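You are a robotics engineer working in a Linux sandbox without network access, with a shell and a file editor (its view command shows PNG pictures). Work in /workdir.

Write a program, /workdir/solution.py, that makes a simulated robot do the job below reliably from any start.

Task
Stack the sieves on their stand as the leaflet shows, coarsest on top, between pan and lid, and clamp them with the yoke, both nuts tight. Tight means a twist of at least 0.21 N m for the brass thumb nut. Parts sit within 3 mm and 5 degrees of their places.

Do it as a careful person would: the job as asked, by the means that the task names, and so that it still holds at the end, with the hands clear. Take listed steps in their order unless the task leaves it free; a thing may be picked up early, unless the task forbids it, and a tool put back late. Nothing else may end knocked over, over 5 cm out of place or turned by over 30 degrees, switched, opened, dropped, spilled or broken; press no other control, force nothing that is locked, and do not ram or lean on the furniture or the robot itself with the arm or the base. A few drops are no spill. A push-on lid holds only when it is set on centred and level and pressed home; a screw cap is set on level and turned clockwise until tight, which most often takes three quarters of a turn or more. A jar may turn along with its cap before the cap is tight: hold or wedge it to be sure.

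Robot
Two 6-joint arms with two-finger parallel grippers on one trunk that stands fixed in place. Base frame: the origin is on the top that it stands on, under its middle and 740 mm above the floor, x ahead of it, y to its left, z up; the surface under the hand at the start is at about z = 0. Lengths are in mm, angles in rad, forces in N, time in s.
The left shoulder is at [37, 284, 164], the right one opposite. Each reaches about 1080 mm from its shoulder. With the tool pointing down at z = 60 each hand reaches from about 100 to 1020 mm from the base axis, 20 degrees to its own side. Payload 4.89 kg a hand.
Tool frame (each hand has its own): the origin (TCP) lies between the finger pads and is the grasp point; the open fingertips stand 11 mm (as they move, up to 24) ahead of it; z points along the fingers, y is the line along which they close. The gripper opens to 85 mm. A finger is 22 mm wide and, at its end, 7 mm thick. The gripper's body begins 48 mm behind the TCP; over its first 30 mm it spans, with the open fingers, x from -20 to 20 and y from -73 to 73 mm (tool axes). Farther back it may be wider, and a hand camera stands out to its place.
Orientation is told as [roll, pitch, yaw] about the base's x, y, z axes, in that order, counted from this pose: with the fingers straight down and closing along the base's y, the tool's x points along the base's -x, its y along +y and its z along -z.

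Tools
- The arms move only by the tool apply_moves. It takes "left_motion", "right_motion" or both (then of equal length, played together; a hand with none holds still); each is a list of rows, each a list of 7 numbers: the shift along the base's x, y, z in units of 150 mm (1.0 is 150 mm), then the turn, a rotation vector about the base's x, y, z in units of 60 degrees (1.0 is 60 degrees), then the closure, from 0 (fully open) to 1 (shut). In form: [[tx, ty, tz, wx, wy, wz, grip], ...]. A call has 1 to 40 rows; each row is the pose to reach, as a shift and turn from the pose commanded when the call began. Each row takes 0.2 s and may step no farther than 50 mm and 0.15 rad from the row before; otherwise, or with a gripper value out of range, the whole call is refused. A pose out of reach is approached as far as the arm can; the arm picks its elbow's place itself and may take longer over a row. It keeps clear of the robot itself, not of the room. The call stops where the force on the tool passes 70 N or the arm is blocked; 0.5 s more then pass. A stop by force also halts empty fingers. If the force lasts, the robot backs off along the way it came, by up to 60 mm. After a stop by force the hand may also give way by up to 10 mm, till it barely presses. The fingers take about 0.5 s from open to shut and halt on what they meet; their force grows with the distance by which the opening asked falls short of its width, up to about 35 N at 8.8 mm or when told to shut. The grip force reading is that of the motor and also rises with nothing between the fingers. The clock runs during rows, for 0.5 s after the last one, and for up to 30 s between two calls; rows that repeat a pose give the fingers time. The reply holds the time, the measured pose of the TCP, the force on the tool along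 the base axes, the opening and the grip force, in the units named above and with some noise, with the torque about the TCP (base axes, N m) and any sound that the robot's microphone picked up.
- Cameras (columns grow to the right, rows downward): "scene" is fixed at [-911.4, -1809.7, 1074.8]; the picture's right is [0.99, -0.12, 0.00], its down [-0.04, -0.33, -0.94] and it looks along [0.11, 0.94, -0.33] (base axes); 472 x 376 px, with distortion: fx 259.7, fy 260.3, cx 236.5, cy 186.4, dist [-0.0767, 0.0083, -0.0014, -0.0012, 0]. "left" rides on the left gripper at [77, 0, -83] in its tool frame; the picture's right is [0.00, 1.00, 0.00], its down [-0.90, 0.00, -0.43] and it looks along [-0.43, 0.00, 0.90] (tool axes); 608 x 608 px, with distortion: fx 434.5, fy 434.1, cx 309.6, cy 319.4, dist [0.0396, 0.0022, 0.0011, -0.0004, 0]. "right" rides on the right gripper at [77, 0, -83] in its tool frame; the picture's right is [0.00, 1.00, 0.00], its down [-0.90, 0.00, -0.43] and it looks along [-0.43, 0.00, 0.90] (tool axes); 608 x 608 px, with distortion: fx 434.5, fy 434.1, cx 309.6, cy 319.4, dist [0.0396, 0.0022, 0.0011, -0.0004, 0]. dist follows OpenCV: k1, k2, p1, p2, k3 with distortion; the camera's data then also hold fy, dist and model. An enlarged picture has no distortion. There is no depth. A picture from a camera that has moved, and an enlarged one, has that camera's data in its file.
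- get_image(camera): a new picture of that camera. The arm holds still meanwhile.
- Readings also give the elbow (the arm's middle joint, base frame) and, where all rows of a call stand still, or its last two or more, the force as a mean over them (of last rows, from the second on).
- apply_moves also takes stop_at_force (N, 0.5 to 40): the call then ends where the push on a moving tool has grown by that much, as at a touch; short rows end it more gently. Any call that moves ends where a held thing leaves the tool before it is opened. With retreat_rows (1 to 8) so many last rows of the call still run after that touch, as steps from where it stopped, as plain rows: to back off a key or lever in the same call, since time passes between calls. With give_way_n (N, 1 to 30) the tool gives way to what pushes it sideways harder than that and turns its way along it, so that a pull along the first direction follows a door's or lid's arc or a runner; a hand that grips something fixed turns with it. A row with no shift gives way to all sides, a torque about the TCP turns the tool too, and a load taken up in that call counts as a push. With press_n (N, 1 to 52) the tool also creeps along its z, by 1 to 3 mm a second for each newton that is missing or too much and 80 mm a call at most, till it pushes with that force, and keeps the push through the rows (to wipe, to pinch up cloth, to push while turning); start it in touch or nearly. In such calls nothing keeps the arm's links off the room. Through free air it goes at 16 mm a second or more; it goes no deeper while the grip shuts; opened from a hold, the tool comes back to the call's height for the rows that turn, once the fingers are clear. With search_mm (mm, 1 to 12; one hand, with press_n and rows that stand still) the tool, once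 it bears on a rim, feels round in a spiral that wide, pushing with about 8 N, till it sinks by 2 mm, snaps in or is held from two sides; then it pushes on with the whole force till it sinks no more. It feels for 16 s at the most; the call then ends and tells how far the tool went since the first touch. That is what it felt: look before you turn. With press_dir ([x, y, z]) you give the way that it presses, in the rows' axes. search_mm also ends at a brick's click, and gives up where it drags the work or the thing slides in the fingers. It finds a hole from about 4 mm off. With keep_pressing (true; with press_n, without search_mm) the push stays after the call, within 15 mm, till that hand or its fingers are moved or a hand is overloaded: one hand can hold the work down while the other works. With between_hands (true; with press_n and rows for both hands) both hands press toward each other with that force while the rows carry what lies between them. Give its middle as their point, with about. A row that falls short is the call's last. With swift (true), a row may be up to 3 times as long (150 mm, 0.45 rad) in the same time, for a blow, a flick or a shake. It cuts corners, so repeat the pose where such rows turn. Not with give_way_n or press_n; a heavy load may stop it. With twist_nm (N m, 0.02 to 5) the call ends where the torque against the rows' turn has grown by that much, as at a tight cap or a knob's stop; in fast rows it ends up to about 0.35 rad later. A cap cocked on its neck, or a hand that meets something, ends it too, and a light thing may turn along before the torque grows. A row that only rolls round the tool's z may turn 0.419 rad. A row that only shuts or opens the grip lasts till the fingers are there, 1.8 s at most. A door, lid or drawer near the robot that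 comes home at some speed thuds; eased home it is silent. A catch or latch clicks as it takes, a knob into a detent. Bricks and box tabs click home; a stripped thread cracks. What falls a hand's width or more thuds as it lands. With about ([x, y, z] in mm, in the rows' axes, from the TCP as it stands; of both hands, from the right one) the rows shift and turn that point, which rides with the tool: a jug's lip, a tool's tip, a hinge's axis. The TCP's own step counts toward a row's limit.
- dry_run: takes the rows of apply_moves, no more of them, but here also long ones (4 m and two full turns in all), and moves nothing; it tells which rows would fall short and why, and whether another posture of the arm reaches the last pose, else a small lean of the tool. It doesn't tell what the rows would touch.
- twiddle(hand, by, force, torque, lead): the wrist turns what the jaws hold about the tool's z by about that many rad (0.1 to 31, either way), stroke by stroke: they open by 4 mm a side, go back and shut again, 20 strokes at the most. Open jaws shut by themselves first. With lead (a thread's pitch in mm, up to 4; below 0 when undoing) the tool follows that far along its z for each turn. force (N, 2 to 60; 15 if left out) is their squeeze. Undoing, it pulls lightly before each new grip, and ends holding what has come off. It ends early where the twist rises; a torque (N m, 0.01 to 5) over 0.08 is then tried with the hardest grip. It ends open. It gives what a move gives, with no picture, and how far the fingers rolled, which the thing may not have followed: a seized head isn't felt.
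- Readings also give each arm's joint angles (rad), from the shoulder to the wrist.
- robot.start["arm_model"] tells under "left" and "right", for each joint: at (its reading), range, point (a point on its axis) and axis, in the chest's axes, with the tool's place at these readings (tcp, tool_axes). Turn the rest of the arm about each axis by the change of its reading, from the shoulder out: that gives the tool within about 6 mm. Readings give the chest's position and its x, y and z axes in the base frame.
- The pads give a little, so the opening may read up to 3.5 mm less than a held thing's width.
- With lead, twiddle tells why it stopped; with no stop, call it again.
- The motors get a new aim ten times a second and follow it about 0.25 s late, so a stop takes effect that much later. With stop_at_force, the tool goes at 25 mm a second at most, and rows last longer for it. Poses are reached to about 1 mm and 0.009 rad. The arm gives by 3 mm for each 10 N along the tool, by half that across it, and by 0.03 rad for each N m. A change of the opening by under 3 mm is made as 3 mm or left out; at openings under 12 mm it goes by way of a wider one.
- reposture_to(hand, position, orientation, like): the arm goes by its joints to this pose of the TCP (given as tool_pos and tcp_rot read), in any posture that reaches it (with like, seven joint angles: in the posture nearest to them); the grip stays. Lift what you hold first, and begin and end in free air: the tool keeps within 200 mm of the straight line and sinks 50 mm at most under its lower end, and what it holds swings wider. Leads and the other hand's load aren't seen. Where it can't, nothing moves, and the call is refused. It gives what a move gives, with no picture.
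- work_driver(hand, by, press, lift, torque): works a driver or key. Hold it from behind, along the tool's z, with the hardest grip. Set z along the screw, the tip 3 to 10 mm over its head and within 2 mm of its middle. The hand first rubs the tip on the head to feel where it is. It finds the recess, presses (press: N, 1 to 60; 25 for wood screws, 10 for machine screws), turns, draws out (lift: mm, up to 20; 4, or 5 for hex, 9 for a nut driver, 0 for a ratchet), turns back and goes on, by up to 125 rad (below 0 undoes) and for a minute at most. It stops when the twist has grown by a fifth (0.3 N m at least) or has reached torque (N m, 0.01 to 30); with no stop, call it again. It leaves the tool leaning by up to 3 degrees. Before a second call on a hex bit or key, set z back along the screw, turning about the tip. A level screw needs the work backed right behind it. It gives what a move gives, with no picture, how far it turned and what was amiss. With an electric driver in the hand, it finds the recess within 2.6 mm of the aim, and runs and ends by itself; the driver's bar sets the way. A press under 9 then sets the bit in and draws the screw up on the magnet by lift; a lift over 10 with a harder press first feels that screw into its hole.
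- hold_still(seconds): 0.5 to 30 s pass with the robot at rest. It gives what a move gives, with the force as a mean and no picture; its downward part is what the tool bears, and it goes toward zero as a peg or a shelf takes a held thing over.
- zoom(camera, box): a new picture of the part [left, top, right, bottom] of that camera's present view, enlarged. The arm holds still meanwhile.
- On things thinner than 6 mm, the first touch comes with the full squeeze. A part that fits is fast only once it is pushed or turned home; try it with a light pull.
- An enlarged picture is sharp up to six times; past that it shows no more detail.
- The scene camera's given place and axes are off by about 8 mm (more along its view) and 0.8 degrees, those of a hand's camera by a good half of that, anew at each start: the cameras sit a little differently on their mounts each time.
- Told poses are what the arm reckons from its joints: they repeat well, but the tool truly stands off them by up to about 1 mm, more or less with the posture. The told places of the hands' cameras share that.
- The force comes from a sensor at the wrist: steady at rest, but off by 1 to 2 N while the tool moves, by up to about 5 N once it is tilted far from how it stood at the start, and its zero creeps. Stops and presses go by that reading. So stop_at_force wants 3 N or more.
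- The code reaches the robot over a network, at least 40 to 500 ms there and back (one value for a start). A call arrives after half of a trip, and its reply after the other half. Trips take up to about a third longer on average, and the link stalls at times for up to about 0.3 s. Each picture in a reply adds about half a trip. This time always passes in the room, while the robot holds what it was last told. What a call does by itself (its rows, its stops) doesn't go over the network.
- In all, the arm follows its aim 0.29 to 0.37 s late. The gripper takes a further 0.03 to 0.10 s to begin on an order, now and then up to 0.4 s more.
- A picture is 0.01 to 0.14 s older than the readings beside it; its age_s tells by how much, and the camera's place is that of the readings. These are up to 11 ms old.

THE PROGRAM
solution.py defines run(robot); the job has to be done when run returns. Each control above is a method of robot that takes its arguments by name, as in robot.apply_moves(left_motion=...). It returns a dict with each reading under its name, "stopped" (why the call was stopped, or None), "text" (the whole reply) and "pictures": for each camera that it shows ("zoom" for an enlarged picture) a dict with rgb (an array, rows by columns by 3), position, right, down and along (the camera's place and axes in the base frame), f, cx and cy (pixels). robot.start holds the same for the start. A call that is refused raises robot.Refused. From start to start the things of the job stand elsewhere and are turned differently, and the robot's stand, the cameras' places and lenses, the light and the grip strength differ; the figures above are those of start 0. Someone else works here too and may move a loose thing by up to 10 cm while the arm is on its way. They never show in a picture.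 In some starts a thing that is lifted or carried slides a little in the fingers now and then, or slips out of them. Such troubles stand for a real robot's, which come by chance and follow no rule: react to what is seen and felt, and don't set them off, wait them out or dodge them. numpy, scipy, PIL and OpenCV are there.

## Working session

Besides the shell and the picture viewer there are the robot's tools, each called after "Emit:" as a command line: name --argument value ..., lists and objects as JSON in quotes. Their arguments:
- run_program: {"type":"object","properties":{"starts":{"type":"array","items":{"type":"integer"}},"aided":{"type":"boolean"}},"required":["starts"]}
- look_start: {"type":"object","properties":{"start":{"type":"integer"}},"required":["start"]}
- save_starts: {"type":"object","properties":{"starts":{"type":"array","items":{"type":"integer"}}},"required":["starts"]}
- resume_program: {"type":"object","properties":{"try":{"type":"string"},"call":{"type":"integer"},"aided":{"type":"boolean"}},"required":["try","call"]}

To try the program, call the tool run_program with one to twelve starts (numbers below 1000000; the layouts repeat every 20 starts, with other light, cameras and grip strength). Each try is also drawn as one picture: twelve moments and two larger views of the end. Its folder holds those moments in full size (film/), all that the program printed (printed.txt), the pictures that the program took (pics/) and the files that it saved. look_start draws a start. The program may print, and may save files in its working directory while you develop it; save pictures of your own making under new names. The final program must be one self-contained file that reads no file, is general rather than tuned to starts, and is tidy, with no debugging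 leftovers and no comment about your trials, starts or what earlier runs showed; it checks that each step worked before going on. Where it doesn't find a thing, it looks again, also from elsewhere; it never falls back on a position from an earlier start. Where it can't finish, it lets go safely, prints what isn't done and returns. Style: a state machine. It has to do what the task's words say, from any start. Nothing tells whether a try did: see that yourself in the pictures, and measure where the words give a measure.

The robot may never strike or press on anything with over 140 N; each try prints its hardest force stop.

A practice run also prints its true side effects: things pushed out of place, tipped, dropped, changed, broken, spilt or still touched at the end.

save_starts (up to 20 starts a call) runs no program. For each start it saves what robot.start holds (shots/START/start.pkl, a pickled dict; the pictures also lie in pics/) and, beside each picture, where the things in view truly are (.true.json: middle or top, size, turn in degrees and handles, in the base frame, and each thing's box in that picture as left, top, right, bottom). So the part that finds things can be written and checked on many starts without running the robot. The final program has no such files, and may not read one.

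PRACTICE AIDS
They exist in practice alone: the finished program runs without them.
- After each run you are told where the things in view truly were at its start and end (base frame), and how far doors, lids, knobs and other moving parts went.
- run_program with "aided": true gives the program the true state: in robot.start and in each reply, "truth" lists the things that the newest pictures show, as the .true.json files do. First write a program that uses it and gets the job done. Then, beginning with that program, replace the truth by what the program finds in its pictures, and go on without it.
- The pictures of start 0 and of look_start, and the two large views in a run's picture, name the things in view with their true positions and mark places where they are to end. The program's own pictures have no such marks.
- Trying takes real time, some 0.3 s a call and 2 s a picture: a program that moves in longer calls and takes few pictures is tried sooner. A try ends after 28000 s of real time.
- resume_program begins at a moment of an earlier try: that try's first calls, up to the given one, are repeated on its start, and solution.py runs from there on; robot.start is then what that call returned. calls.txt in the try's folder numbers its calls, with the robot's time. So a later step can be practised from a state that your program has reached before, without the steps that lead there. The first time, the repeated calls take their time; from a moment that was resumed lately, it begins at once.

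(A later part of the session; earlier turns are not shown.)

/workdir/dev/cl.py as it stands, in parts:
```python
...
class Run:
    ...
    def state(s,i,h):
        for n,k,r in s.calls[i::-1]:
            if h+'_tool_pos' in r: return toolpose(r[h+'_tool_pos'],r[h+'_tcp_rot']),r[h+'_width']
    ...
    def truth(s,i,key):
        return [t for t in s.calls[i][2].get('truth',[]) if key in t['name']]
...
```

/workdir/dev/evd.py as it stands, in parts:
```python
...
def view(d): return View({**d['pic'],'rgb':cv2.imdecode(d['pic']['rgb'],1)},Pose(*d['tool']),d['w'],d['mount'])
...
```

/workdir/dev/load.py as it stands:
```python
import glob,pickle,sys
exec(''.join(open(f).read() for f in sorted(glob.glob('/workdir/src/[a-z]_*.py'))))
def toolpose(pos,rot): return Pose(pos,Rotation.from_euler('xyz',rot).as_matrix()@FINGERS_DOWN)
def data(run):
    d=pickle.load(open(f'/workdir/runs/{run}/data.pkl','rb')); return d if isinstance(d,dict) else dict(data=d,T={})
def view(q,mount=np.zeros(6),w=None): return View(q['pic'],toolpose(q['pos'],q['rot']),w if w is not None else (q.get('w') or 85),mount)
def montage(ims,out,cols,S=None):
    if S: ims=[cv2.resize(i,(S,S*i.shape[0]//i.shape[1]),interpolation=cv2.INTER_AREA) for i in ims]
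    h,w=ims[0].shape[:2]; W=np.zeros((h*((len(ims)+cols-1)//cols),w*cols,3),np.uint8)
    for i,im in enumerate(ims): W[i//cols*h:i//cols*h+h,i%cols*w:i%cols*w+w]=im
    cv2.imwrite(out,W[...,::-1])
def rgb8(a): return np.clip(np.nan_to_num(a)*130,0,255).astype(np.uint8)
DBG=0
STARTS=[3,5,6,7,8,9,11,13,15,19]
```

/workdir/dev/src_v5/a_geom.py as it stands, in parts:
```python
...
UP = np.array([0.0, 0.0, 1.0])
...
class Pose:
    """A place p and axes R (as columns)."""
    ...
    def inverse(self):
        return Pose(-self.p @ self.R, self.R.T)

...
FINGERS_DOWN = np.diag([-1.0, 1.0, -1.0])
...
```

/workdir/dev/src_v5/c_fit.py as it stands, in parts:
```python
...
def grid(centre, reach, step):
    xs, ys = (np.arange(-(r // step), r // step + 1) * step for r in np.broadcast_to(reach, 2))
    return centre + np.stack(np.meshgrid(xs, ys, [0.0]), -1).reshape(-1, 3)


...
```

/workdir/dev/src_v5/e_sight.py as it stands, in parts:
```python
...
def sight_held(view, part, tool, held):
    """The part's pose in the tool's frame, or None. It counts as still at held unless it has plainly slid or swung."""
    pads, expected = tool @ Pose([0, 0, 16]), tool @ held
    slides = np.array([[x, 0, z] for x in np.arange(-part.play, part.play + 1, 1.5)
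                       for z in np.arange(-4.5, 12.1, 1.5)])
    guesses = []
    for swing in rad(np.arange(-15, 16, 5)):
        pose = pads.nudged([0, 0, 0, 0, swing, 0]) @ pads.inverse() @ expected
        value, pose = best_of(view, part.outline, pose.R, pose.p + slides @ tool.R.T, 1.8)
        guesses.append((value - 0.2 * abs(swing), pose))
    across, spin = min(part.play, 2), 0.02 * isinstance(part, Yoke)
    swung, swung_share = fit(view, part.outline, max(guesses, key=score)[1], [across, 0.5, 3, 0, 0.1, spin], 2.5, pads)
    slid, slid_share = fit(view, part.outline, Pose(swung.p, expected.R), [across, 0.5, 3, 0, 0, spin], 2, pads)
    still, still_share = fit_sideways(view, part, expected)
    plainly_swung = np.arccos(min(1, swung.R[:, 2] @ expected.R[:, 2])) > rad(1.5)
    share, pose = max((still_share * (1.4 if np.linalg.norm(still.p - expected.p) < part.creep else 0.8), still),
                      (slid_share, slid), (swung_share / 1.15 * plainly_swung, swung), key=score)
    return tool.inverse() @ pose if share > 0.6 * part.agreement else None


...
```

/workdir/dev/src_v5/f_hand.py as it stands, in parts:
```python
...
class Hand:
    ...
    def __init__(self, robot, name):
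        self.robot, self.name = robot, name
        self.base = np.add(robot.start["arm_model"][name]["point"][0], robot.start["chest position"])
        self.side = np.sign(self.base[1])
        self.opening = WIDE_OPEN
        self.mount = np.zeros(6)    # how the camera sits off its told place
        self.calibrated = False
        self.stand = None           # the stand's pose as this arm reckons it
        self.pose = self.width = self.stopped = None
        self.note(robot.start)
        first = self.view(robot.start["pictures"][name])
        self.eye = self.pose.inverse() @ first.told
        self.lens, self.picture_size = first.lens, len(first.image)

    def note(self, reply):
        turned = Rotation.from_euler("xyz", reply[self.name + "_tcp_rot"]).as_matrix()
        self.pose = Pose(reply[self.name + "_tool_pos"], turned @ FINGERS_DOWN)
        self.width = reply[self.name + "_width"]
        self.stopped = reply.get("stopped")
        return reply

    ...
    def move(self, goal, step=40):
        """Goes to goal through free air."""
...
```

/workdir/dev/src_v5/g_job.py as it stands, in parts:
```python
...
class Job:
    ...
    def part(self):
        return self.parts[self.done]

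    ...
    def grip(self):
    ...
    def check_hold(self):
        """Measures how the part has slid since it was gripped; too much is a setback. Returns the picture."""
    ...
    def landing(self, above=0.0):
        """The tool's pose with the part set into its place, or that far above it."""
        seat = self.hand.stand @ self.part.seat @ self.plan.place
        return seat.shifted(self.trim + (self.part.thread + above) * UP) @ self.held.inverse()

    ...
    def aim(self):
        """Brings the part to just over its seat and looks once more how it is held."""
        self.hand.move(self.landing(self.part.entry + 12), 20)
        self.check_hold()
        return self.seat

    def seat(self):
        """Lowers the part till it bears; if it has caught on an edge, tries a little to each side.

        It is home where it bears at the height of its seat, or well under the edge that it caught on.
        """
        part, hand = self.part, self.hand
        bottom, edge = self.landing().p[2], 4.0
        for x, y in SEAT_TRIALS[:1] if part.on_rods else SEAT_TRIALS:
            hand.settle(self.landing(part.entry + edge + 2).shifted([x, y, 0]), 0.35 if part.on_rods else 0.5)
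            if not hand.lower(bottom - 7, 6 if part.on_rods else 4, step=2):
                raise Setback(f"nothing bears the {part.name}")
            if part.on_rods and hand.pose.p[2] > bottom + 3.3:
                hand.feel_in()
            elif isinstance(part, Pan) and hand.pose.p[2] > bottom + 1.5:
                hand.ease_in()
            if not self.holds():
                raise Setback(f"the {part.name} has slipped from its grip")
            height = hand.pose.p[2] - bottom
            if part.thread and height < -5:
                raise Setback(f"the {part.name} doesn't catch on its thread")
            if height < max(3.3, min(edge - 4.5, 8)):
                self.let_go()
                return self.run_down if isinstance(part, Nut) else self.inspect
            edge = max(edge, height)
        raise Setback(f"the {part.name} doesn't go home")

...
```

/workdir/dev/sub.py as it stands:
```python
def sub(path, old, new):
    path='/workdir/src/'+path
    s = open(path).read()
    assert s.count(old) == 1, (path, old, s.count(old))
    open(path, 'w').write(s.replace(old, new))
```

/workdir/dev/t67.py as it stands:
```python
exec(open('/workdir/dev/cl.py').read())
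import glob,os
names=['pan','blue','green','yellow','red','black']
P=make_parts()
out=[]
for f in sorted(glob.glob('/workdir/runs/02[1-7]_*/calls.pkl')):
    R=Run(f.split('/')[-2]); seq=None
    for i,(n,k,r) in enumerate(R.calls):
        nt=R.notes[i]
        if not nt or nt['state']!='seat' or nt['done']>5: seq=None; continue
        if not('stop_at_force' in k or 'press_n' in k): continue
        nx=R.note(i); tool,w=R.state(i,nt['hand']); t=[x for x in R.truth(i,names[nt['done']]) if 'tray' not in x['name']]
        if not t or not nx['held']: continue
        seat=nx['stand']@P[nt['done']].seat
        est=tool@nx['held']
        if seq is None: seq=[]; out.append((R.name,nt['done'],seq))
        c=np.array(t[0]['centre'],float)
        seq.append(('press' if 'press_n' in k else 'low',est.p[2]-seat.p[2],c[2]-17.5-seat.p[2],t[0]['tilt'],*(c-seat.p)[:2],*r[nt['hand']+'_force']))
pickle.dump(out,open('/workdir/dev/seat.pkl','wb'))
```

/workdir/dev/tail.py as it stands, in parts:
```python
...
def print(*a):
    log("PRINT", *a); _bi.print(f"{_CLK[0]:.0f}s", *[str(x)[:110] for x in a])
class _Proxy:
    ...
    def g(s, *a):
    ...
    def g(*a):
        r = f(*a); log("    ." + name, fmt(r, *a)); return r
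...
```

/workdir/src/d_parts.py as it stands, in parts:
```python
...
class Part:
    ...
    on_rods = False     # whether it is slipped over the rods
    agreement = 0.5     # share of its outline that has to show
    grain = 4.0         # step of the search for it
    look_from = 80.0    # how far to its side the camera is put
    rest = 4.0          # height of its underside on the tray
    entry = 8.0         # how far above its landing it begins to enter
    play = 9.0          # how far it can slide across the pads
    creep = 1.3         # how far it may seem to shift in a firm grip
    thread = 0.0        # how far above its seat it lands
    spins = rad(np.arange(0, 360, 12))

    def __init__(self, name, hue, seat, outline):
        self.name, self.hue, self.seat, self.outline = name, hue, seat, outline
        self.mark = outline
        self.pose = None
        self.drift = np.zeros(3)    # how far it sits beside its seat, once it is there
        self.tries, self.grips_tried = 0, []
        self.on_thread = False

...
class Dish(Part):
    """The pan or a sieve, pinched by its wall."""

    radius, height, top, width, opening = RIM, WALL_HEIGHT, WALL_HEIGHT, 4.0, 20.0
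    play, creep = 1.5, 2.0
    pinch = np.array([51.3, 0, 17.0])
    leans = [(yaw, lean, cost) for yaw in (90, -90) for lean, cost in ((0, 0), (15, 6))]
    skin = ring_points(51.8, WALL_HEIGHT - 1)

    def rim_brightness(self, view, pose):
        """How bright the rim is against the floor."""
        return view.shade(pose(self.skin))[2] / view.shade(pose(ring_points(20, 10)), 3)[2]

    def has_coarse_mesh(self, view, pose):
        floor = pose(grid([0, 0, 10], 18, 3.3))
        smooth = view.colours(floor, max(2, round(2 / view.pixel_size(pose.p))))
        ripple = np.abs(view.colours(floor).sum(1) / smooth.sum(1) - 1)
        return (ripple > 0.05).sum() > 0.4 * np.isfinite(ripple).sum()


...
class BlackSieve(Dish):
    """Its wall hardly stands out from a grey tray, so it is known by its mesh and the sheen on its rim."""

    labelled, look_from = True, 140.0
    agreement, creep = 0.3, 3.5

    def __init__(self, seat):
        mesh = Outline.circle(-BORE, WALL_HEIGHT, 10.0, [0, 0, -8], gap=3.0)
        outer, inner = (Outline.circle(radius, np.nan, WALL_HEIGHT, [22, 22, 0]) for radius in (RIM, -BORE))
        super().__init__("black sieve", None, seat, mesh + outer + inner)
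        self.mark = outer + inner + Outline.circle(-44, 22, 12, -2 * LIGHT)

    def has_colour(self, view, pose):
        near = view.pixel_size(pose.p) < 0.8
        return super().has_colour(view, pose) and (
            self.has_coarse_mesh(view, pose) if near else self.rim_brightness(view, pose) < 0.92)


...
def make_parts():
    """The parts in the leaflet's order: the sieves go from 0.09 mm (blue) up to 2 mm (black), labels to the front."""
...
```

```bash
cd /workdir && export OMP_NUM_THREADS=1 && cat > dev/t70.py <<'EOF'
exec(open('/workdir/dev/cl.py').read())
import glob,os
names=['pan','blue','green','yellow','red','black']
out=[]
for f in sorted(glob.glob('/workdir/runs/02[1-7]_*/calls.pkl')):
    R=Run(f.split('/')[-2]); st=None
    if R.name=='021_start125': continue
    for i,(n,k,r) in enumerate(R.calls):
        nt=R.notes[i]
        s=R.truth(i,'sieve stand')
        if s: st=np.array(s[0]['centre'] if 'centre' in s[0] else s[0]['top'],float)
        if not nt or nt['state']!='aim' or n!='get_image' or nt['done']>5 or i+1>=len(R.calls): continue
        nx=R.note(i+1)
        if nx['state']!='seat' or not nx['held']: continue
        tool,w=R.state(i,nt['hand']); t=[x for x in R.truth(i,names[nt['done']]) if 'tray' not in x['name']]
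        if not t or t[0]['tilt']>2 or Pose(R=tool.R@FINGERS_DOWN).tilt>0.05: continue
        c=np.array(t[0]['centre'],float)-st; s=nx['held'](17.5*UP); nom=np.array([0,np.sign(s[1])*50.9,s[2]])
        out.append((nt['done'],*(c-(tool(s)-nx['stand'].p))[:2],*(c-(tool(nom)-nx['stand'].p))[:2],*(c-(tool((nom*2+s)/3)-nx['stand'].p))[:2]))
A=np.array(out)
for nm,sel in (('pan',A[:,0]==0),('colour',(A[:,0]>0)&(A[:,0]<5)),('black',A[:,0]==5)):
    B=A[sel]
    for k,j in (('vision',1),('nominal',3),('mix',5)):
        e=B[:,j:j+2]; d=np.hypot(*e.T); print(nm,k,len(B),'mean',np.round(e.mean(0),2),'sd',np.round(e.std(0),2),'rms',np.round(np.sqrt((d**2).mean()),2),'>1.7',(d>1.7).sum())
EOF
python3 dev/t70.py
```

```text
pan vision 42 mean [0.05 0.3 ] sd [0.53 0.54] rms 0.82 >1.7 1
pan nominal 42 mean [-0.05  0.06] sd [0.86 1.09] rms 1.39 >1.7 9
pan mix 42 mean [-0.02  0.14] sd [0.67 0.82] rms 1.07 >1.7 4
colour vision 170 mean [ 0.14 -0.06] sd [0.46 0.48] rms 0.69 >1.7 0
colour nominal 170 mean [-0.08  0.1 ] sd [0.79 0.77] rms 1.11 >1.7 12
colour mix 170 mean [-0.01  0.05] sd [0.6 0.6] rms 0.85 >1.7 0
black vision 45 mean [-0.23  0.11] sd [1.24 1.4 ] rms 1.88 >1.7 20
black nominal 45 mean [ 0.04 -0.09] sd [0.81 0.82] rms 1.15 >1.7 4
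black mix 45 mean [-0.05 -0.03] sd [0.72 0.81] rms 1.09 >1.7 1
```

```bash
cd /workdir && export OMP_NUM_THREADS=1 && cat > dev/t71.py <<'EOF'
exec(open('/workdir/dev/cl.py').read())
import glob,os
names=['pan','blue','green','yellow','red','black']
out=[]
for f in sorted(glob.glob('/workdir/runs/0[12][0-9]_*/calls.pkl')):
    if int(f.split('/')[-2][:3])<17 or '021_start125' in f: continue
    R=Run(f.split('/')[-2]); st=None; last={}
    for i,(n,k,r) in enumerate(R.calls):
        nt=R.notes[i]
        s=R.truth(i,'sieve stand')
        if s: st=np.array(s[0]['centre'] if 'centre' in s[0] else s[0]['top'],float)
        if not nt or nt['state']!='aim' or n!='get_image' or nt['done']>5 or i+1>=len(R.calls): continue
        nx=R.note(i+1)
        if nx['state']!='seat' or not nx['held']: continue
        tool,w=R.state(i,nt['hand']); t=[x for x in R.truth(i,names[nt['done']]) if 'tray' not in x['name']]
        if not t or t[0]['tilt']>2 or Pose(R=tool.R@FINGERS_DOWN).tilt>0.05: continue
        c=np.array(t[0]['centre'],float)-st; s=nx['held'](17.5*UP); g=nx['gripped'](17.5*UP); nom=np.array([0,np.sign(s[1])*50.9,s[2]]); g[2]=s[2]
        e=(c-(tool(nom)-nx['stand'].p))[:2]
        prev=last.get(nt['hand'],np.zeros(2))
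        out.append((nt['done'],e,(tool.R@(g-nom))[:2],(tool.R@(s-nom))[:2],prev,nt['hand'] in last))
        if 0<nt['done']<5: last[nt['hand']]=(tool.R@(s-nom))[:2]
pickle.dump(out,open('/workdir/dev/mix.pkl','wb'))
EOF
python3 dev/t71.py; python3 - <<'EOF'
import pickle,numpy as np
o=pickle.load(open('/workdir/dev/mix.pkl','rb'))
for nm,f in (('pan',lambda d:d==0),('colour',lambda d:0<d<5),('black',lambda d:d==5)):
    L=[x for x in o if f(x[0])]; e=np.array([x[1] for x in L]); X=np.stack([np.array([x[j] for x in L]) for j in (2,3,4)],-1)
    w=np.linalg.lstsq(X.reshape(-1,3),e.ravel(),rcond=None)[0]; print(nm,len(L),'ls',np.round(w,2))
    for ww in (w,[0,0,0],[0,1,0],[1,0,0],[.5,.5,0],[0,.33,0],[.4,0,0],[.2,.2,0],[0,0,1]):
        d=np.linalg.norm(e-X@np.array(ww),axis=1); print('   ',np.round(ww,2),'rms %.2f >1.5 %d >2 %d max %.1f'%(np.sqrt((d**2).mean()),(d>1.5).sum(),(d>2).sum(),d.max()))
EOF
```

```text
pan 64 ls [0.32 0.58 0.  ]
    [0.32 0.58 0.  ] rms 0.82 >1.5 2 >2 1 max 2.6
    [0 0 0] rms 1.32 >1.5 18 >2 7 max 2.9
    [0 1 0] rms 0.95 >1.5 4 >2 2 max 3.9
    [1 0 0] rms 1.14 >1.5 11 >2 1 max 2.4
    [0.5 0.5 0. ] rms 0.84 >1.5 3 >2 1 max 2.3
    [0.   0.33 0.  ] rms 1.03 >1.5 9 >2 2 max 2.3
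    [0.4 0.  0. ] rms 1.10 >1.5 10 >2 2 max 2.2
    [0.2 0.2 0. ] rms 1.01 >1.5 8 >2 1 max 2.2
    [0 0 1] rms 1.32 >1.5 18 >2 7 max 2.9
colour 251 ls [ 0.19  0.68 -0.01]
    [ 0.19  0.68 -0.01] rms 0.68 >1.5 1 >2 0 max 1.7
    [0 0 0] rms 1.15 >1.5 51 >2 14 max 2.8
    [0 1 0] rms 0.72 >1.5 4 >2 1 max 2.1
    [1 0 0] rms 0.80 >1.5 4 >2 1 max 2.1
    [0.5 0.5 0. ] rms 0.71 >1.5 1 >2 0 max 1.6
    [0.   0.33 0.  ] rms 0.88 >1.5 15 >2 1 max 2.2
    [0.4 0.  0. ] rms 0.89 >1.5 14 >2 1 max 2.2
    [0.2 0.2 0. ] rms 0.86 >1.5 11 >2 1 max 2.1
    [0 0 1] rms 0.98 >1.5 28 >2 4 max 2.5
black 68 ls [-0.04  0.11  0.6 ]
    [-0.04  0.11  0.6 ] rms 0.87 >1.5 2 >2 0 max 1.7
    [0 0 0] rms 1.24 >1.5 18 >2 3 max 2.4
    [0 1 0] rms 1.98 >1.5 33 >2 17 max 7.9
    [1 0 0] rms 1.58 >1.5 23 >2 13 max 5.4
    [0.5 0.5 0. ] rms 1.61 >1.5 23 >2 10 max 6.6
    [0.   0.33 0.  ] rms 1.20 >1.5 8 >2 2 max 4.2
    [0.4 0.  0. ] rms 1.19 >1.5 15 >2 3 max 3.5
    [0.2 0.2 0. ] rms 1.18 >1.5 12 >2 2 max 4.0
    [0 0 1] rms 1.03 >1.5 8 >2 0 max 1.9
```

```bash
cd /workdir && export OMP_NUM_THREADS=1 && python3 - <<'EOF'
exec(open('/workdir/dev/sub.py').read())
sub('e_sight.py','''    slides = np.array([[x, 0, z] for x in np.arange(-part.play, part.play + 1, 1.5)
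                       for z in np.arange(-4.5, 12.1, 1.5)])
''','''    slides = grid([0, 4.5, 0], (part.play, 9), 1.5)[:, [0, 2, 1]]
''')
EOF
cat dev/load.py; cat > dev/t72.py <<'EOF'
exec(open('/workdir/dev/evd.py').read())
def run(kind,play,creep):
    parts=make_parts(); E=[]
    for p in parts[:6]: p.play=play; p.creep=creep
    for g in G:
        if kind!=('pan' if g[0]['done']==0 else 'black' if g[0]['done']==5 else 'colour'): continue
        h0=Pose(*g[1]['gripped'])
        for d in g[1:]:
            if d['st']!='aim': continue
            tool=Pose(*d['tool']); c=tool.inverse()(np.array(d['t']['centre'],float))
            if abs(c[2]-24)>14 or abs(abs(c[1])-51)>4 or d['w']<2: continue
            h=sight_held(view(d),parts[g[0]['done']],tool,h0)
            E.append([c[2]-24,*(h(17.5*UP)-c),np.degrees((tool@h).tilt)-d['t']['tilt']] if h else [c[2]-24]+[np.nan]*4)
    E=np.array(E); s=E[:,0]>2.3
    print(kind,play,creep,'none',np.isnan(E[:,1]).sum(),'| still',(~s).sum(),'z sd %.2f'%np.nanstd(E[~s,3]),'>2.5',(abs(E[~s,3])>2.5).sum(),'xy %.2f'%np.sqrt(np.nanmean(E[~s,1]**2+E[~s,2]**2)),'| slid',s.sum(),'z',np.round(E[s,3],1),'xy %.2f'%np.sqrt(np.nanmean(E[s,1]**2+E[s,2]**2)),'tilt>2.5',(abs(E[:,4])>2.5).sum(),flush=True)
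for a in sys.argv[1:]:
    k,p,c=a.split(','); run(k,float(p),float(c))
EOF
sh dev/build.sh; time python3 dev/t72.py pan,1.5,2 pan,0.6,2 pan,0.6,1.5 black,1.5,3.5 black,0.6,3.5 black,0.6,2 colour,1.5,2 colour,0.6,1.5
```

```text
import glob,pickle,sys
exec(''.join(open(f).read() for f in sorted(glob.glob('/workdir/src/[a-z]_*.py'))))
def toolpose(pos,rot): return Pose(pos,Rotation.from_euler('xyz',rot).as_matrix()@FINGERS_DOWN)
def data(run):
    d=pickle.load(open(f'/workdir/runs/{run}/data.pkl','rb')); return d if isinstance(d,dict) else dict(data=d,T={})
def view(q,mount=np.zeros(6),w=None): return View(q['pic'],toolpose(q['pos'],q['rot']),w if w is not None else (q.get('w') or 85),mount)
def montage(ims,out,cols,S=None):
    if S: ims=[cv2.resize(i,(S,S*i.shape[0]//i.shape[1]),interpolation=cv2.INTER_AREA) for i in ims]
    h,w=ims[0].shape[:2]; W=np.zeros((h*((len(ims)+cols-1)//cols),w*cols,3),np.uint8)
    for i,im in enumerate(ims): W[i//cols*h:i//cols*h+h,i%cols*w:i%cols*w+w]=im
    cv2.imwrite(out,W[...,::-1])
def rgb8(a): return np.clip(np.nan_to_num(a)*130,0,255).astype(np.uint8)
DBG=0
STARTS=[3,5,6,7,8,9,11,13,15,19]
1718 solution.py
pan 1.5 2.0 none 0 | still 65 z sd 0.76 >2.5 1 xy 1.25 | slid 8 z [-4.9 -1.   0.8  3.  -4.8 -3.7 -5.5 -4.3] xy 1.56 tilt>2.5 0
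pan 0.6 2.0 none 0 | still 65 z sd 0.78 >2.5 1 xy 1.24 | slid 8 z [-4.9 -0.5  0.6  3.1 -4.8 -3.7 -5.5  0.6] xy 1.47 tilt>2.5 0
pan 0.6 1.5 none 1 | still 65 z sd 0.87 >2.5 2 xy 1.13 | slid 8 z [-4.9 -0.5  0.6  3.1  1.3 -3.7 -5.5  0.6] xy 1.25 tilt>2.5 0
black 1.5 3.5 none 0 | still 64 z sd 0.57 >2.5 0 xy 1.84 | slid 9 z [-3.6  0.6 -5.7 -5.2 -1.5 -3.3 -3.1 -5.  -2.6] xy 3.23 tilt>2.5 0
black 0.6 3.5 none 0 | still 64 z sd 0.57 >2.5 0 xy 1.78 | slid 9 z [-3.6  0.4 -5.7 -5.2 -3.5 -3.3 -3.1 -0.7 -2.6] xy 3.15 tilt>2.5 0
black 0.6 2.0 none 0 | still 64 z sd 1.09 >2.5 1 xy 1.63 | slid 9 z [-3.6  0.4 -5.7 -5.2 -3.5 -3.3 -3.1 -0.7 -2.6] xy 3.15 tilt>2.5 1
colour 1.5 2.0 none 0 | still 63 z sd 0.64 >2.5 0 xy 1.25 | slid 17 z [ 1.  -0.8  0.3 -0.1  0.8  0.4  0.8 -0.4 -0.3  0.6  0.9  0.1  0.8  0.1
  0.6  0.6  0.4] xy 1.28 tilt>2.5 0
colour 0.6 1.5 none 0 | still 63 z sd 0.67 >2.5 0 xy 1.24 | slid 17 z [ 1.  -0.8  0.4 -0.1  0.9  0.4  0.8 -0.4 -0.3  0.6  0.9  0.1  0.8  0.1
  0.6  0.5  0.4] xy 1.29 tilt>2.5 0
real	3m31.636s
user	3m24.771s
sys	0m15.861s
```

```bash
cd /workdir && export OMP_NUM_THREADS=1 && python3 dev/t59.py
```

```text
021_start119 green sieve measured -3.1 true then -3.0 final -3.0
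021_start122 yellow sieve measured -3.0 true then -3.0 final -3.0
025_start125 green sieve measured -1.9 true then -2.0 final -3.0
025_start125 yellow sieve measured 1.0 true then 1.0 final -1.0
025_start125 red sieve measured 2.0 true then 2.0 final -1.0
025_start134 black sieve measured 3.4 true then 4.0 final 3.0
026_start133 blue sieve measured -3.0 true then -2.0 final -3.0
026_start133 red sieve measured -3.0 true then -3.0 final -3.0
027_start140 red sieve measured 0.9 true then 1.0 final -1.0
027_start144 red sieve measured 2.2 true then 2.0 final -4.0
027_start146 red sieve measured -2.6 true then -3.0 final -3.0
214 err mean -0.030336725628191185 sd 0.3633197955453417 max 1.3290816434658388
[132  50   9   3   3  12   5]
green sieve -0.02 0.17 true mean 0.2
blue sieve -0.06 0.46 true mean -0.52
black sieve -0.04 0.38 true mean 0.36
red sieve 0.0 0.28 true mean -0.03
yellow sieve -0.03 0.42 true mean -0.82
```

```bash
cd /workdir && export OMP_NUM_THREADS=1 && python3 - <<'EOF'
exec(open('/workdir/dev/sub.py').read())
sub('d_parts.py','''    play, creep = 1.5, 2.0
    pinch = np.array([51.3, 0, 17.0])
''','''    play, creep = 0.6, 2.0
    pinch = np.array([50.9, 0, 17.0])
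''')
sub('d_parts.py','''    thread = 0.0        # how far above its seat it lands
''','''    thread = 0.0        # how far above its seat it lands
    slack = 3.3         # how far above its landing it may seem to bear when it is home
''')
sub('d_parts.py','''    agreement, creep = 0.3, 3.5
''','''    agreement, creep, slack = 0.3, 3.5, 6.0
''')
sub('f_hand.py','''        self.calibrated = False
''','''        self.calibrated = False
        self.squint = np.zeros(3)   # how far the camera sees a held dish beside where the pads centre it
''')
sub('g_job.py','''        """Brings the part to just over its seat and looks once more how it is held."""
        self.hand.move(self.landing(self.part.entry + 12), 20)
        self.check_hold()
        return self.seat
''','''        """Brings the part to just over its seat and looks once more how it is held.

        The black sieve shows too vaguely to aim by. As the pads centre every dish alike, it is aimed like the last.
        """
        part, hand = self.part, self.hand
        hand.move(self.landing(part.entry + 12), 20)
        self.check_hold()
        squint = hand.pose.R @ (self.held(25 * UP) - self.plan.grip.inverse()(25 * UP)) * [1, 1, 0]
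        if isinstance(part, BlackSieve):
            self.trim += squint - 0.6 * hand.squint
        elif isinstance(part, Dish):
            hand.squint = squint
        return self.seat
''')
sub('g_job.py','''            if height < max(3.3, min(edge - 4.5, 8)):''','''            if height < max(part.slack, min(edge - 4.5, 8)):''')
sub('g_job.py','''            if part.on_rods and hand.pose.p[2] > bottom + 3.3:''','''            if part.on_rods and hand.pose.p[2] > bottom + part.slack:''')
EOF
sh dev/build.sh; awk 'length>120' src/*.py
```

```text
1729 solution.py
```

Emit:
run_program --starts '[125,136,140,144,149,123,127,131]' --aided true

```text
start 125: the program ran to its end; ended at 926 s after 422 calls; force stops 0; side effects: none; picture: runs/028_start125/film.png
truly, at the start (base frame, mm): sieve stand middle [305.0, -90.0, 112.0], turned -90.0 degrees; receiver pan middle [331.0, -304.0, 22.0], turned -89.0 degrees; blue sieve middle [442.0, 253.0, 22.0], turned -120.0 degrees; green sieve middle [465.0, -302.0, 22.0], turned -102.0 degrees; yellow sieve middle [302.0, 118.0, 22.0], turned -86.0 degrees; red sieve middle [442.0, 117.0, 22.0], turned -69.0 degrees; sieve lid middle [467.0, -438.0, 23.0], turned -89.0 degrees; clamp yoke middle [239.0, -373.0, 17.0], turned -89.0 degrees; sieve stack leaflet middle [655.0, 26.0, 133.0], turned -87.0 degrees; sieve clamp tray middle [370.0, -371.0, 6.0], turned -89.0 degrees; sieve tray middle [370.0, 186.0, 5.0], turned -90.0 degrees
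truly, at the end (base frame, mm): sieve stand middle [305.0, -90.0, 112.0], turned -90.0 degrees; receiver pan middle [304.0, -90.0, 40.0], turned 19.0 degrees; blue sieve middle [304.0, -90.0, 67.0], turned -89.0 degrees; green sieve middle [305.0, -89.0, 94.0], turned -91.0 degrees; yellow sieve middle [304.0, -90.0, 121.0], turned -89.0 degrees; red sieve middle [304.0, -90.0, 148.0], turned -88.0 degrees; black sieve middle [305.0, -90.0, 175.0], turned -89.0 degrees; sieve lid middle [305.0, -89.0, 203.0], turned -41.0 degrees; clamp yoke middle [305.0, -91.0, 202.0], turned -90.0 degrees; sieve clamp tray middle [370.0, -371.0, 6.0], turned -89.0 degrees
truly, parts that move: card tray right front ear turns from 90 (shut) to 0 (open) degrees: 0 at the start, 0 to 0 on the way, 0 at the end; card tray right outer wall turns from 90 (shut) to 0 (open) degrees: 0 at the start, 0 to 0 on the way, 0 at the end; card tray right back ear turns from 90 (shut) to 0 (open) degrees: 0 at the start, 0 to 0 on the way, 0 at the end; card tray right inner wall turns from 90 (shut) to 0 (open) degrees: 0 at the start, 0 to 0 on the way, 0 at the end
111s approach: the pan isn't where it was
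926s The stack is built and clamped.

start 136: the program ran to its end; ended at 910 s after 455 calls; force stops 0; side effects: none; picture: runs/028_start136/film.png
truly, at the start (base frame, mm): sieve stand middle [305.0, -40.0, 112.0], turned -90.0 degrees; receiver pan middle [328.0, -253.0, 22.0], turned -91.0 degrees; blue sieve middle [437.0, 303.0, 22.0], turned -120.0 degrees; green sieve middle [462.0, -255.0, 22.0], turned -104.0 degrees; yellow sieve middle [297.0, 167.0, 22.0], turned -86.0 degrees; red sieve middle [437.0, 167.0, 22.0], turned -69.0 degrees; black sieve middle [297.0, 303.0, 22.0], turned -52.0 degrees; sieve lid middle [471.0, -410.0, 23.0], turned -50.0 degrees; clamp yoke middle [234.0, -319.0, 17.0], turned -91.0 degrees; sieve stack leaflet middle [640.0, -40.0, 133.0], turned -90.0 degrees; sieve clamp tray middle [365.0, -321.0, 6.0], turned -91.0 degrees; sieve tray middle [365.0, 235.0, 5.0], turned -90.0 degrees
truly, at the end (base frame, mm): sieve stand middle [305.0, -40.0, 112.0], turned -90.0 degrees; receiver pan middle [305.0, -40.0, 40.0], turned -43.0 degrees; blue sieve middle [306.0, -40.0, 67.0], turned -90.0 degrees; green sieve middle [306.0, -40.0, 94.0], turned -90.0 degrees; yellow sieve middle [306.0, -40.0, 121.0], turned -90.0 degrees; red sieve middle [306.0, -40.0, 148.0], turned -90.0 degrees; black sieve middle [306.0, -40.0, 175.0], turned -90.0 degrees; clamp yoke middle [305.0, -41.0, 202.0], turned -90.0 degrees; sieve clamp tray middle [365.0, -321.0, 6.0], turned -91.0 degrees
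truly, parts that move: card tray right inner wall turns from 90 (shut) to 0 (open) degrees: 0 at the start, 0 to 0 on the way, 0 at the end
252s inspect: the yellow sieve sits 2.5 mm and 1 degrees off
910s The stack is built and clamped.

start 140: the program ran to its end; ended at 980 s after 477 calls; force stops 0; side effects: none; picture: runs/028_start140/film.png
truly, at the start (base frame, mm): sieve stand middle [305.0, -40.0, 112.0], turned -90.0 degrees; receiver pan middle [327.0, -247.0, 22.0], turned -90.0 degrees; blue sieve middle [437.0, 303.0, 22.0], turned -120.0 degrees; green sieve middle [461.0, -247.0, 22.0], turned -103.0 degrees; red sieve middle [437.0, 167.0, 22.0], turned -69.0 degrees; black sieve middle [297.0, 303.0, 22.0], turned -52.0 degrees; sieve lid middle [461.0, -383.0, 23.0], turned -90.0 degrees; clamp yoke middle [234.0, -315.0, 17.0], turned -90.0 degrees; sieve stack leaflet middle [647.0, -81.0, 133.0], turned -91.0 degrees; sieve tray middle [365.0, 235.0, 5.0], turned -90.0 degrees; sieve clamp tray middle [365.0, -315.0, 6.0], turned -90.0 degrees
truly, at the end (base frame, mm): sieve stand middle [305.0, -40.0, 112.0], turned -90.0 degrees; receiver pan middle [305.0, -40.0, 40.0], turned -40.0 degrees; blue sieve middle [305.0, -40.0, 67.0], turned -90.0 degrees; green sieve middle [306.0, -40.0, 94.0], turned -89.0 degrees; yellow sieve middle [306.0, -39.0, 121.0], turned -91.0 degrees; red sieve middle [306.0, -39.0, 148.0], turned -88.0 degrees; black sieve middle [306.0, -39.0, 175.0], turned -88.0 degrees; sieve lid middle [306.0, -39.0, 203.0], turned -64.0 degrees; clamp yoke middle [305.0, -40.0, 202.0], turned -90.0 degrees; sieve clamp tray middle [365.0, -315.0, 6.0], turned -90.0 degrees
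truly, parts that move: card tray right front ear turns from 90 (shut) to 0 (open) degrees: 0 at the start, 0 to 0 on the way, 0 at the end; card tray right outer wall turns from 90 (shut) to 0 (open) degrees: 0 at the start, 0 to 0 on the way, 0 at the end; card tray right back ear turns from 90 (shut) to 0 (open) degrees: 0 at the start, 0 to 0 on the way, 0 at the end; card tray right inner wall turns from 90 (shut) to 0 (open) degrees: 0 at the start, 0 to 0 on the way, 0 at the end
328s approach: the black sieve isn't where it was
400s carry: the move was stopped in row 5 (right hand): the held thing left the tool; the commanded pose is now the
980s The stack is built and clamped.

start 144: the program ran to its end; ended at 955 s after 415 calls; force stops 0; side effects: none; picture: runs/028_start144/film.png
truly, at the start (base frame, mm): sieve stand middle [307.0, -53.0, 112.0], turned -91.0 degrees; receiver pan middle [327.0, -247.0, 22.0], turned -90.0 degrees; blue sieve middle [437.0, 303.0, 22.0], turned -120.0 degrees; green sieve middle [461.0, -247.0, 22.0], turned -103.0 degrees; yellow sieve middle [297.0, 167.0, 22.0], turned -86.0 degrees; red sieve middle [437.0, 167.0, 22.0], turned -69.0 degrees; black sieve middle [297.0, 303.0, 22.0], turned -52.0 degrees; sieve lid middle [461.0, -383.0, 23.0], turned -90.0 degrees; clamp yoke middle [234.0, -315.0, 17.0], turned -90.0 degrees; sieve stack leaflet middle [651.0, -91.0, 133.0], turned -93.0 degrees; sieve tray middle [365.0, 235.0, 5.0], turned -90.0 degrees; sieve clamp tray middle [365.0, -315.0, 6.0], turned -90.0 degrees
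truly, at the end (base frame, mm): sieve stand middle [307.0, -53.0, 112.0], turned -91.0 degrees; receiver pan middle [307.0, -52.0, 40.0], turned -41.0 degrees; blue sieve middle [307.0, -52.0, 67.0], turned -88.0 degrees; green sieve middle [307.0, -52.0, 94.0], turned -91.0 degrees; yellow sieve middle [308.0, -52.0, 121.0], turned -91.0 degrees; red sieve middle [308.0, -52.0, 148.0], turned -89.0 degrees; black sieve middle [308.0, -52.0, 175.0], turned -92.0 degrees; sieve lid middle [307.0, -53.0, 203.0], turned -31.0 degrees; clamp yoke middle [307.0, -53.0, 202.0], turned -91.0 degrees; sieve clamp tray middle [365.0, -315.0, 6.0], turned -90.0 degrees
truly, parts that move: card tray right inner wall turns from 90 (shut) to 0 (open) degrees: 0 at the start, 0 to 0 on the way, 0 at the end
955s The stack is built and clamped.

start 149: the program ran to its end; ended at 1182 s after 535 calls; force stops 0; side effects: none; picture: runs/028_start149/film.png
truly, at the start (base frame, mm): sieve stand middle [316.0, -46.0, 112.0], turned -90.0 degrees; receiver pan middle [327.0, -234.0, 22.0], turned -90.0 degrees; blue sieve middle [440.0, 306.0, 22.0], turned -120.0 degrees; green sieve middle [461.0, -235.0, 22.0], turned -103.0 degrees; yellow sieve middle [300.0, 171.0, 22.0], turned -86.0 degrees; red sieve middle [458.0, 156.0, 22.0], turned 178.0 degrees; black sieve middle [300.0, 307.0, 22.0], turned -52.0 degrees; sieve lid middle [461.0, -371.0, 23.0], turned -90.0 degrees; clamp yoke middle [234.0, -302.0, 17.0], turned -90.0 degrees; sieve stack leaflet middle [650.0, -22.0, 133.0], turned -87.0 degrees; sieve tray middle [368.0, 238.0, 5.0], turned -90.0 degrees; sieve clamp tray middle [365.0, -302.0, 6.0], turned -90.0 degrees
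truly, at the end (base frame, mm): sieve stand middle [315.0, -46.0, 112.0], turned -90.0 degrees; receiver pan middle [315.0, -46.0, 40.0], turned -53.0 degrees; blue sieve middle [315.0, -47.0, 67.0], turned -90.0 degrees; green sieve middle [316.0, -47.0, 94.0], turned -91.0 degrees; yellow sieve middle [316.0, -47.0, 121.0], turned -90.0 degrees; red sieve middle [316.0, -47.0, 148.0], turned 90.0 degrees; black sieve middle [316.0, -47.0, 175.0], turned -90.0 degrees; sieve lid middle [316.0, -47.0, 203.0], turned -42.0 degrees; clamp yoke middle [315.0, -46.0, 202.0], turned -90.0 degrees; brass thumb nut middle [315.0, -118.0, 216.0], turned 124.0 degrees; sieve clamp tray middle [365.0, -303.0, 6.0], turned -90.0 degrees; sieve tray middle [368.0, 238.0, 5.0], turned -90.0 degrees
truly, parts that move: card tray right outer wall turns from 90 (shut) to 0 (open) degrees: 0 at the start, 0 to 0 on the way, 0 at the end; card tray right inner wall turns from 90 (shut) to 0 (open) degrees: 0 at the start, 0 to 0 on the way, 0 at the end
516s carry: the move was stopped in row 4 (right hand): the held thing left the tool; the commanded pose is now the
1182s The stack is built and clamped.

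start 123: the program ran to its end; ended at 991 s after 417 calls; force stops 0; side effects: none; picture: runs/028_start123/film.png
truly, at the start (base frame, mm): sieve stand middle [318.0, -55.0, 112.0], turned -89.0 degrees; receiver pan middle [327.0, -247.0, 22.0], turned -90.0 degrees; blue sieve middle [437.0, 303.0, 22.0], turned -120.0 degrees; green sieve middle [461.0, -247.0, 22.0], turned -103.0 degrees; yellow sieve middle [297.0, 167.0, 22.0], turned -86.0 degrees; red sieve middle [437.0, 167.0, 22.0], turned -69.0 degrees; sieve lid middle [461.0, -383.0, 23.0], turned -90.0 degrees; clamp yoke middle [234.0, -315.0, 17.0], turned -90.0 degrees; sieve stack leaflet middle [664.0, 26.0, 133.0], turned -89.0 degrees; sieve clamp tray middle [365.0, -315.0, 6.0], turned -90.0 degrees; sieve tray middle [365.0, 235.0, 5.0], turned -90.0 degrees
truly, at the end (base frame, mm): sieve stand middle [318.0, -56.0, 112.0], turned -89.0 degrees; receiver pan middle [318.0, -55.0, 40.0], turned -53.0 degrees; blue sieve middle [319.0, -56.0, 67.0], turned -89.0 degrees; green sieve middle [319.0, -55.0, 94.0], turned -89.0 degrees; yellow sieve middle [319.0, -55.0, 121.0], turned -90.0 degrees; red sieve middle [319.0, -55.0, 148.0], turned -92.0 degrees; black sieve middle [318.0, -56.0, 175.0], turned -89.0 degrees; sieve lid middle [318.0, -56.0, 203.0], turned -29.0 degrees; clamp yoke middle [318.0, -55.0, 202.0], turned -89.0 degrees; brass thumb nut middle [317.0, 16.0, 216.0], turned 8.0 degrees; sieve clamp tray middle [365.0, -315.0, 6.0], turned -90.0 degrees
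truly, parts that move: card tray right front ear turns from 90 (shut) to 0 (open) degrees: 0 at the start, 0 to 0 on the way, 0 at the end; card tray right outer wall turns from 90 (shut) to 0 (open) degrees: 0 at the start, 0 to 0 on the way, 0 at the end; card tray right back ear turns from 90 (shut) to 0 (open) degrees: 0 at the start, 0 to 0 on the way, 0 at the end; card tray right inner wall turns from 90 (shut) to 0 (open) degrees: 0 at the start, 0 to 0 on the way, 0 at the end
991s The stack is built and clamped.

start 127: the program ran to its end; ended at 2316 s after 1281 calls; force stops 0; side effects: sv nut1 on the floor; picture: runs/028_start127/film.png
truly, at the start (base frame, mm): sieve stand middle [309.0, 13.0, 112.0], turned -92.0 degrees; receiver pan middle [326.0, -192.0, 22.0], turned -88.0 degrees; blue sieve middle [437.0, 353.0, 22.0], turned -120.0 degrees; green sieve middle [460.0, -186.0, 22.0], turned -101.0 degrees; yellow sieve middle [297.0, 217.0, 22.0], turned -86.0 degrees; black sieve middle [297.0, 353.0, 22.0], turned -52.0 degrees; sieve lid middle [465.0, -322.0, 23.0], turned -88.0 degrees; clamp yoke middle [236.0, -263.0, 17.0], turned -88.0 degrees; sieve stack leaflet middle [659.0, -28.0, 133.0], turned -92.0 degrees; sieve clamp tray middle [367.0, -258.0, 6.0], turned -88.0 degrees; sieve tray middle [365.0, 285.0, 5.0], turned -90.0 degrees
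truly, at the end (base frame, mm): sieve stand middle [309.0, 13.0, 112.0], turned -92.0 degrees; receiver pan middle [309.0, 13.0, 41.0], turned -42.0 degrees; blue sieve middle [309.0, 14.0, 68.0], turned -91.0 degrees; green sieve middle [308.0, 13.0, 95.0], turned -92.0 degrees; yellow sieve middle [309.0, 14.0, 122.0], turned -94.0 degrees; red sieve middle [309.0, 14.0, 149.0], turned -92.0 degrees; black sieve middle [309.0, 14.0, 176.0], turned -91.0 degrees; sieve lid middle [310.0, 14.0, 204.0], turned -42.0 degrees; clamp yoke middle [310.0, 13.0, 202.0], turned -92.0 degrees; brass thumb nut middle [721.0, -1186.0, -732.0], turned -96.0 degrees; sieve tray middle [365.0, 285.0, 5.0], turned -90.0 degrees; sieve clamp tray middle [367.0, -258.0, 6.0], turned -88.0 degrees
truly, parts that move: card tray right outer wall turns from 90 (shut) to 0 (open) degrees: 0 at the start, 0 to 0 on the way, 0 at the end; card tray right inner wall turns from 90 (shut) to 0 (open) degrees: 0 at the start, 0 to 0 on the way, 0 at the end
224s inspect: the blue sieve sits 0.7 mm and 4 degrees off
309s inspect: the green sieve sits 0.7 mm and 4 degrees off
376s carry: the move was stopped in row 3 (left hand): the held thing left the tool; the commanded pose is now the 
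796s carry: the move was stopped in row 8 (right hand): the held thing left the tool; the commanded pose is now the
956s choose_grip: no grip on the second nut is in reach
1136s choose_grip: no grip on the second nut is in reach
1331s choose_grip: no grip on the second nut is in reach
1515s choose_grip: no grip on the second nut is in reach
1596s choose_grip: no grip on the second nut is in reach
1777s choose_grip: no grip on the second nut is in reach
1973s choose_grip: no grip on the second nut is in reach
2155s choose_grip: no grip on the second nut is in reach
2313s The second nut is nowhere to be seen.
2316s Not done: second nut, tightening the nuts

start 131: the program ran to its end; ended at 1018 s after 460 calls; force stops 0; side effects: none; picture: runs/028_start131/film.png
truly, at the start (base frame, mm): sieve stand middle [319.0, -33.0, 112.0], turned -94.0 degrees; receiver pan middle [327.0, -247.0, 22.0], turned -90.0 degrees; blue sieve middle [442.0, 316.0, 22.0], turned -120.0 degrees; green sieve middle [461.0, -247.0, 22.0], turned -103.0 degrees; yellow sieve middle [301.0, 181.0, 22.0], turned -86.0 degrees; red sieve middle [441.0, 180.0, 22.0], turned -69.0 degrees; black sieve middle [302.0, 317.0, 22.0], turned -52.0 degrees; sieve lid middle [461.0, -383.0, 23.0], turned -90.0 degrees; clamp yoke middle [234.0, -315.0, 17.0], turned -90.0 degrees; brass thumb nut middle [346.0, -375.0, 12.0], turned -175.0 degrees; brass thumb nut middle [327.0, -417.0, 12.0], turned 90.0 degrees; sieve stack leaflet middle [651.0, 11.0, 133.0], turned -92.0 degrees; sieve clamp tray middle [365.0, -315.0, 6.0], turned -90.0 degrees; sieve tray middle [370.0, 248.0, 5.0], turned -90.0 degrees
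truly, at the end (base frame, mm): sieve stand middle [319.0, -33.0, 112.0], turned -94.0 degrees; receiver pan middle [319.0, -32.0, 40.0], turned -49.0 degrees; blue sieve middle [319.0, -32.0, 67.0], turned -94.0 degrees; green sieve middle [319.0, -31.0, 94.0], turned -95.0 degrees; yellow sieve middle [319.0, -32.0, 121.0], turned -95.0 degrees; red sieve middle [319.0, -32.0, 148.0], turned -94.0 degrees; black sieve middle [319.0, -32.0, 175.0], turned -94.0 degrees; sieve lid middle [320.0, -32.0, 203.0], turned -38.0 degrees; clamp yoke middle [319.0, -32.0, 202.0], turned -94.0 degrees; brass thumb nut middle [314.0, -104.0, 216.0], turned 67.0 degrees; brass thumb nut middle [324.0, 39.0, 216.0], turned -3.0 degrees; sieve clamp tray middle [365.0, -315.0, 6.0], turned -90.0 degrees; sieve tray middle [370.0, 248.0, 5.0], turned -90.0 degrees
174s approach: the blue sieve isn't where it was
308s inspect: the yellow sieve sits 1.3 mm and 5 degrees off
1018s The stack is built and clamped.
```

```bash
cd /workdir && export OMP_NUM_THREADS=1 && sed -i 's/02\[1-7\]_/028_/' dev/t67.py && python3 dev/t67.py; python3 - <<'EOF'
import pickle,numpy as np
o=pickle.load(open('/workdir/dev/seat.pkl','rb'))
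for n,d,s in o:
    if len(s)>1 or d==5: print(n,d,' '.join(f"{x[0][0]}{x[1]:.1f}/{x[2]:.1f}/{x[3]}" for x in s[:9]))
EOF
awk '$1>770 && $1<1000' runs/028_start127/log.txt | grep -v "sight_part" | cut -c1-260 | head -50
```

```text
028_start123 0 l2.4/2.5/1 p-0.0/0.5/0
028_start123 5 l0.3/0.5/0
028_start125 5 l0.3/0.5/0
028_start127 0 l2.2/2.5/0 p-0.0/0.5/0
028_start127 1 l4.0/4.5/0 l4.7/5.5/1 l-0.3/0.5/0
028_start127 5 l0.8/0.5/0
028_start131 0 l3.8/2.5/0 p1.2/0.5/0
028_start131 5 l0.7/0.5/0
028_start136 0 l2.8/2.5/0 p0.5/0.5/0
028_start136 5 l0.5/0.5/0
028_start140 1 l4.9/4.5/1 l6.3/6.5/1 l0.2/0.5/0
028_start140 5 l0.6/0.5/0
028_start144 5 l0.0/0.5/0
028_start149 5 l0.8/0.5/0
 771.9 #447     .sight_nut_height 0.82
 771.9 #447 RUN_DOWN first nut  T [([307.0, -59.0, 217.0], -103.0, 0)] cpu 0.4
 776.5 #452 FIND second nut [ 333.1 -361.     4. ] yaw 0.0 tilt 0.0 T [([333.0, -362.0, 12.0], 92.0, 0)] cpu 3.3
 776.5 #452 RECHECK second nut  T [([333.0, -362.0, 12.0], 92.0, 0)] cpu 0.0
 776.5 #453 CHOOSE_GRIP second nut right cost 7.6 pick 12 lean 0 spare None T [([333.0, -362.0, 12.0], 92.0, 0)] cpu 1.8
 785.8 #456 APPROACH second nut [ 332.5 -361.3    4.9] yaw 0.0 tilt 0.0 T [([333.0, -362.0, 12.0], 92.0, 0)] cpu 0.2
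 791.1 #460 GRIP second nut held [0.8 0.3 0.1] [ 0.  -0.1 -0.4] at [ 332.2 -361.4    4.9] yaw 12.0 tilt 0.0 w 27.6 T [([333.0, -362.0, 12.0], 92.0, 0)] cpu 0.2
 795.6 #462    apply_moves {} stopped in row 8 (right hand): the held thing left the tool; the commanded pose is now the measured one [332.2, -361.1, 295.0] F [0.4, -0.1, -0.2] w 0.0 ['heard: thud']
 795.6 #462 CARRY second nut held [0.8 0.3 0.1] [ 0.  -0.1 -0.4] at [ 331.4 -360.9  263.7] yaw 12.0 tilt 0.1 w 0.0 T [([237.0, -623.0, 19.0], 33.0, 108)] cpu 0.0
 795.6 #462 PRINT carry: the move was stopped in row 8 (right hand): the held thing left the tool; the commanded pose is now the measured one
 796.9 #463 RECOVER second nut  T [([753.0, -1139.0, -722.0], 34.0, 144)] cpu 0.0
 950.2 #550 FIND second nut [284.6 -19.2  13.1] yaw 0.0 tilt 65.0 T [([307.0, -59.0, 217.0], -103.0, 0)] cpu 82.3
 955.5 #553     .sight_base [ 1.99 -0.81  0.  ] -0.14
 955.5 #553 RECHECK second nut  T [([307.0, -59.0, 217.0], -103.0, 0)] cpu 0.2
 955.5 #553 CHOOSE_GRIP second nut right cost 7.6 pick 12 lean 0 spare None T [([307.0, -59.0, 217.0], -103.0, 0)] cpu 3.4
 955.5 #553 PRINT choose_grip: no grip on the second nut is in reach
 955.5 #553 RECOVER second nut  T [([307.0, -59.0, 217.0], -103.0, 0)] cpu 0.0
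```

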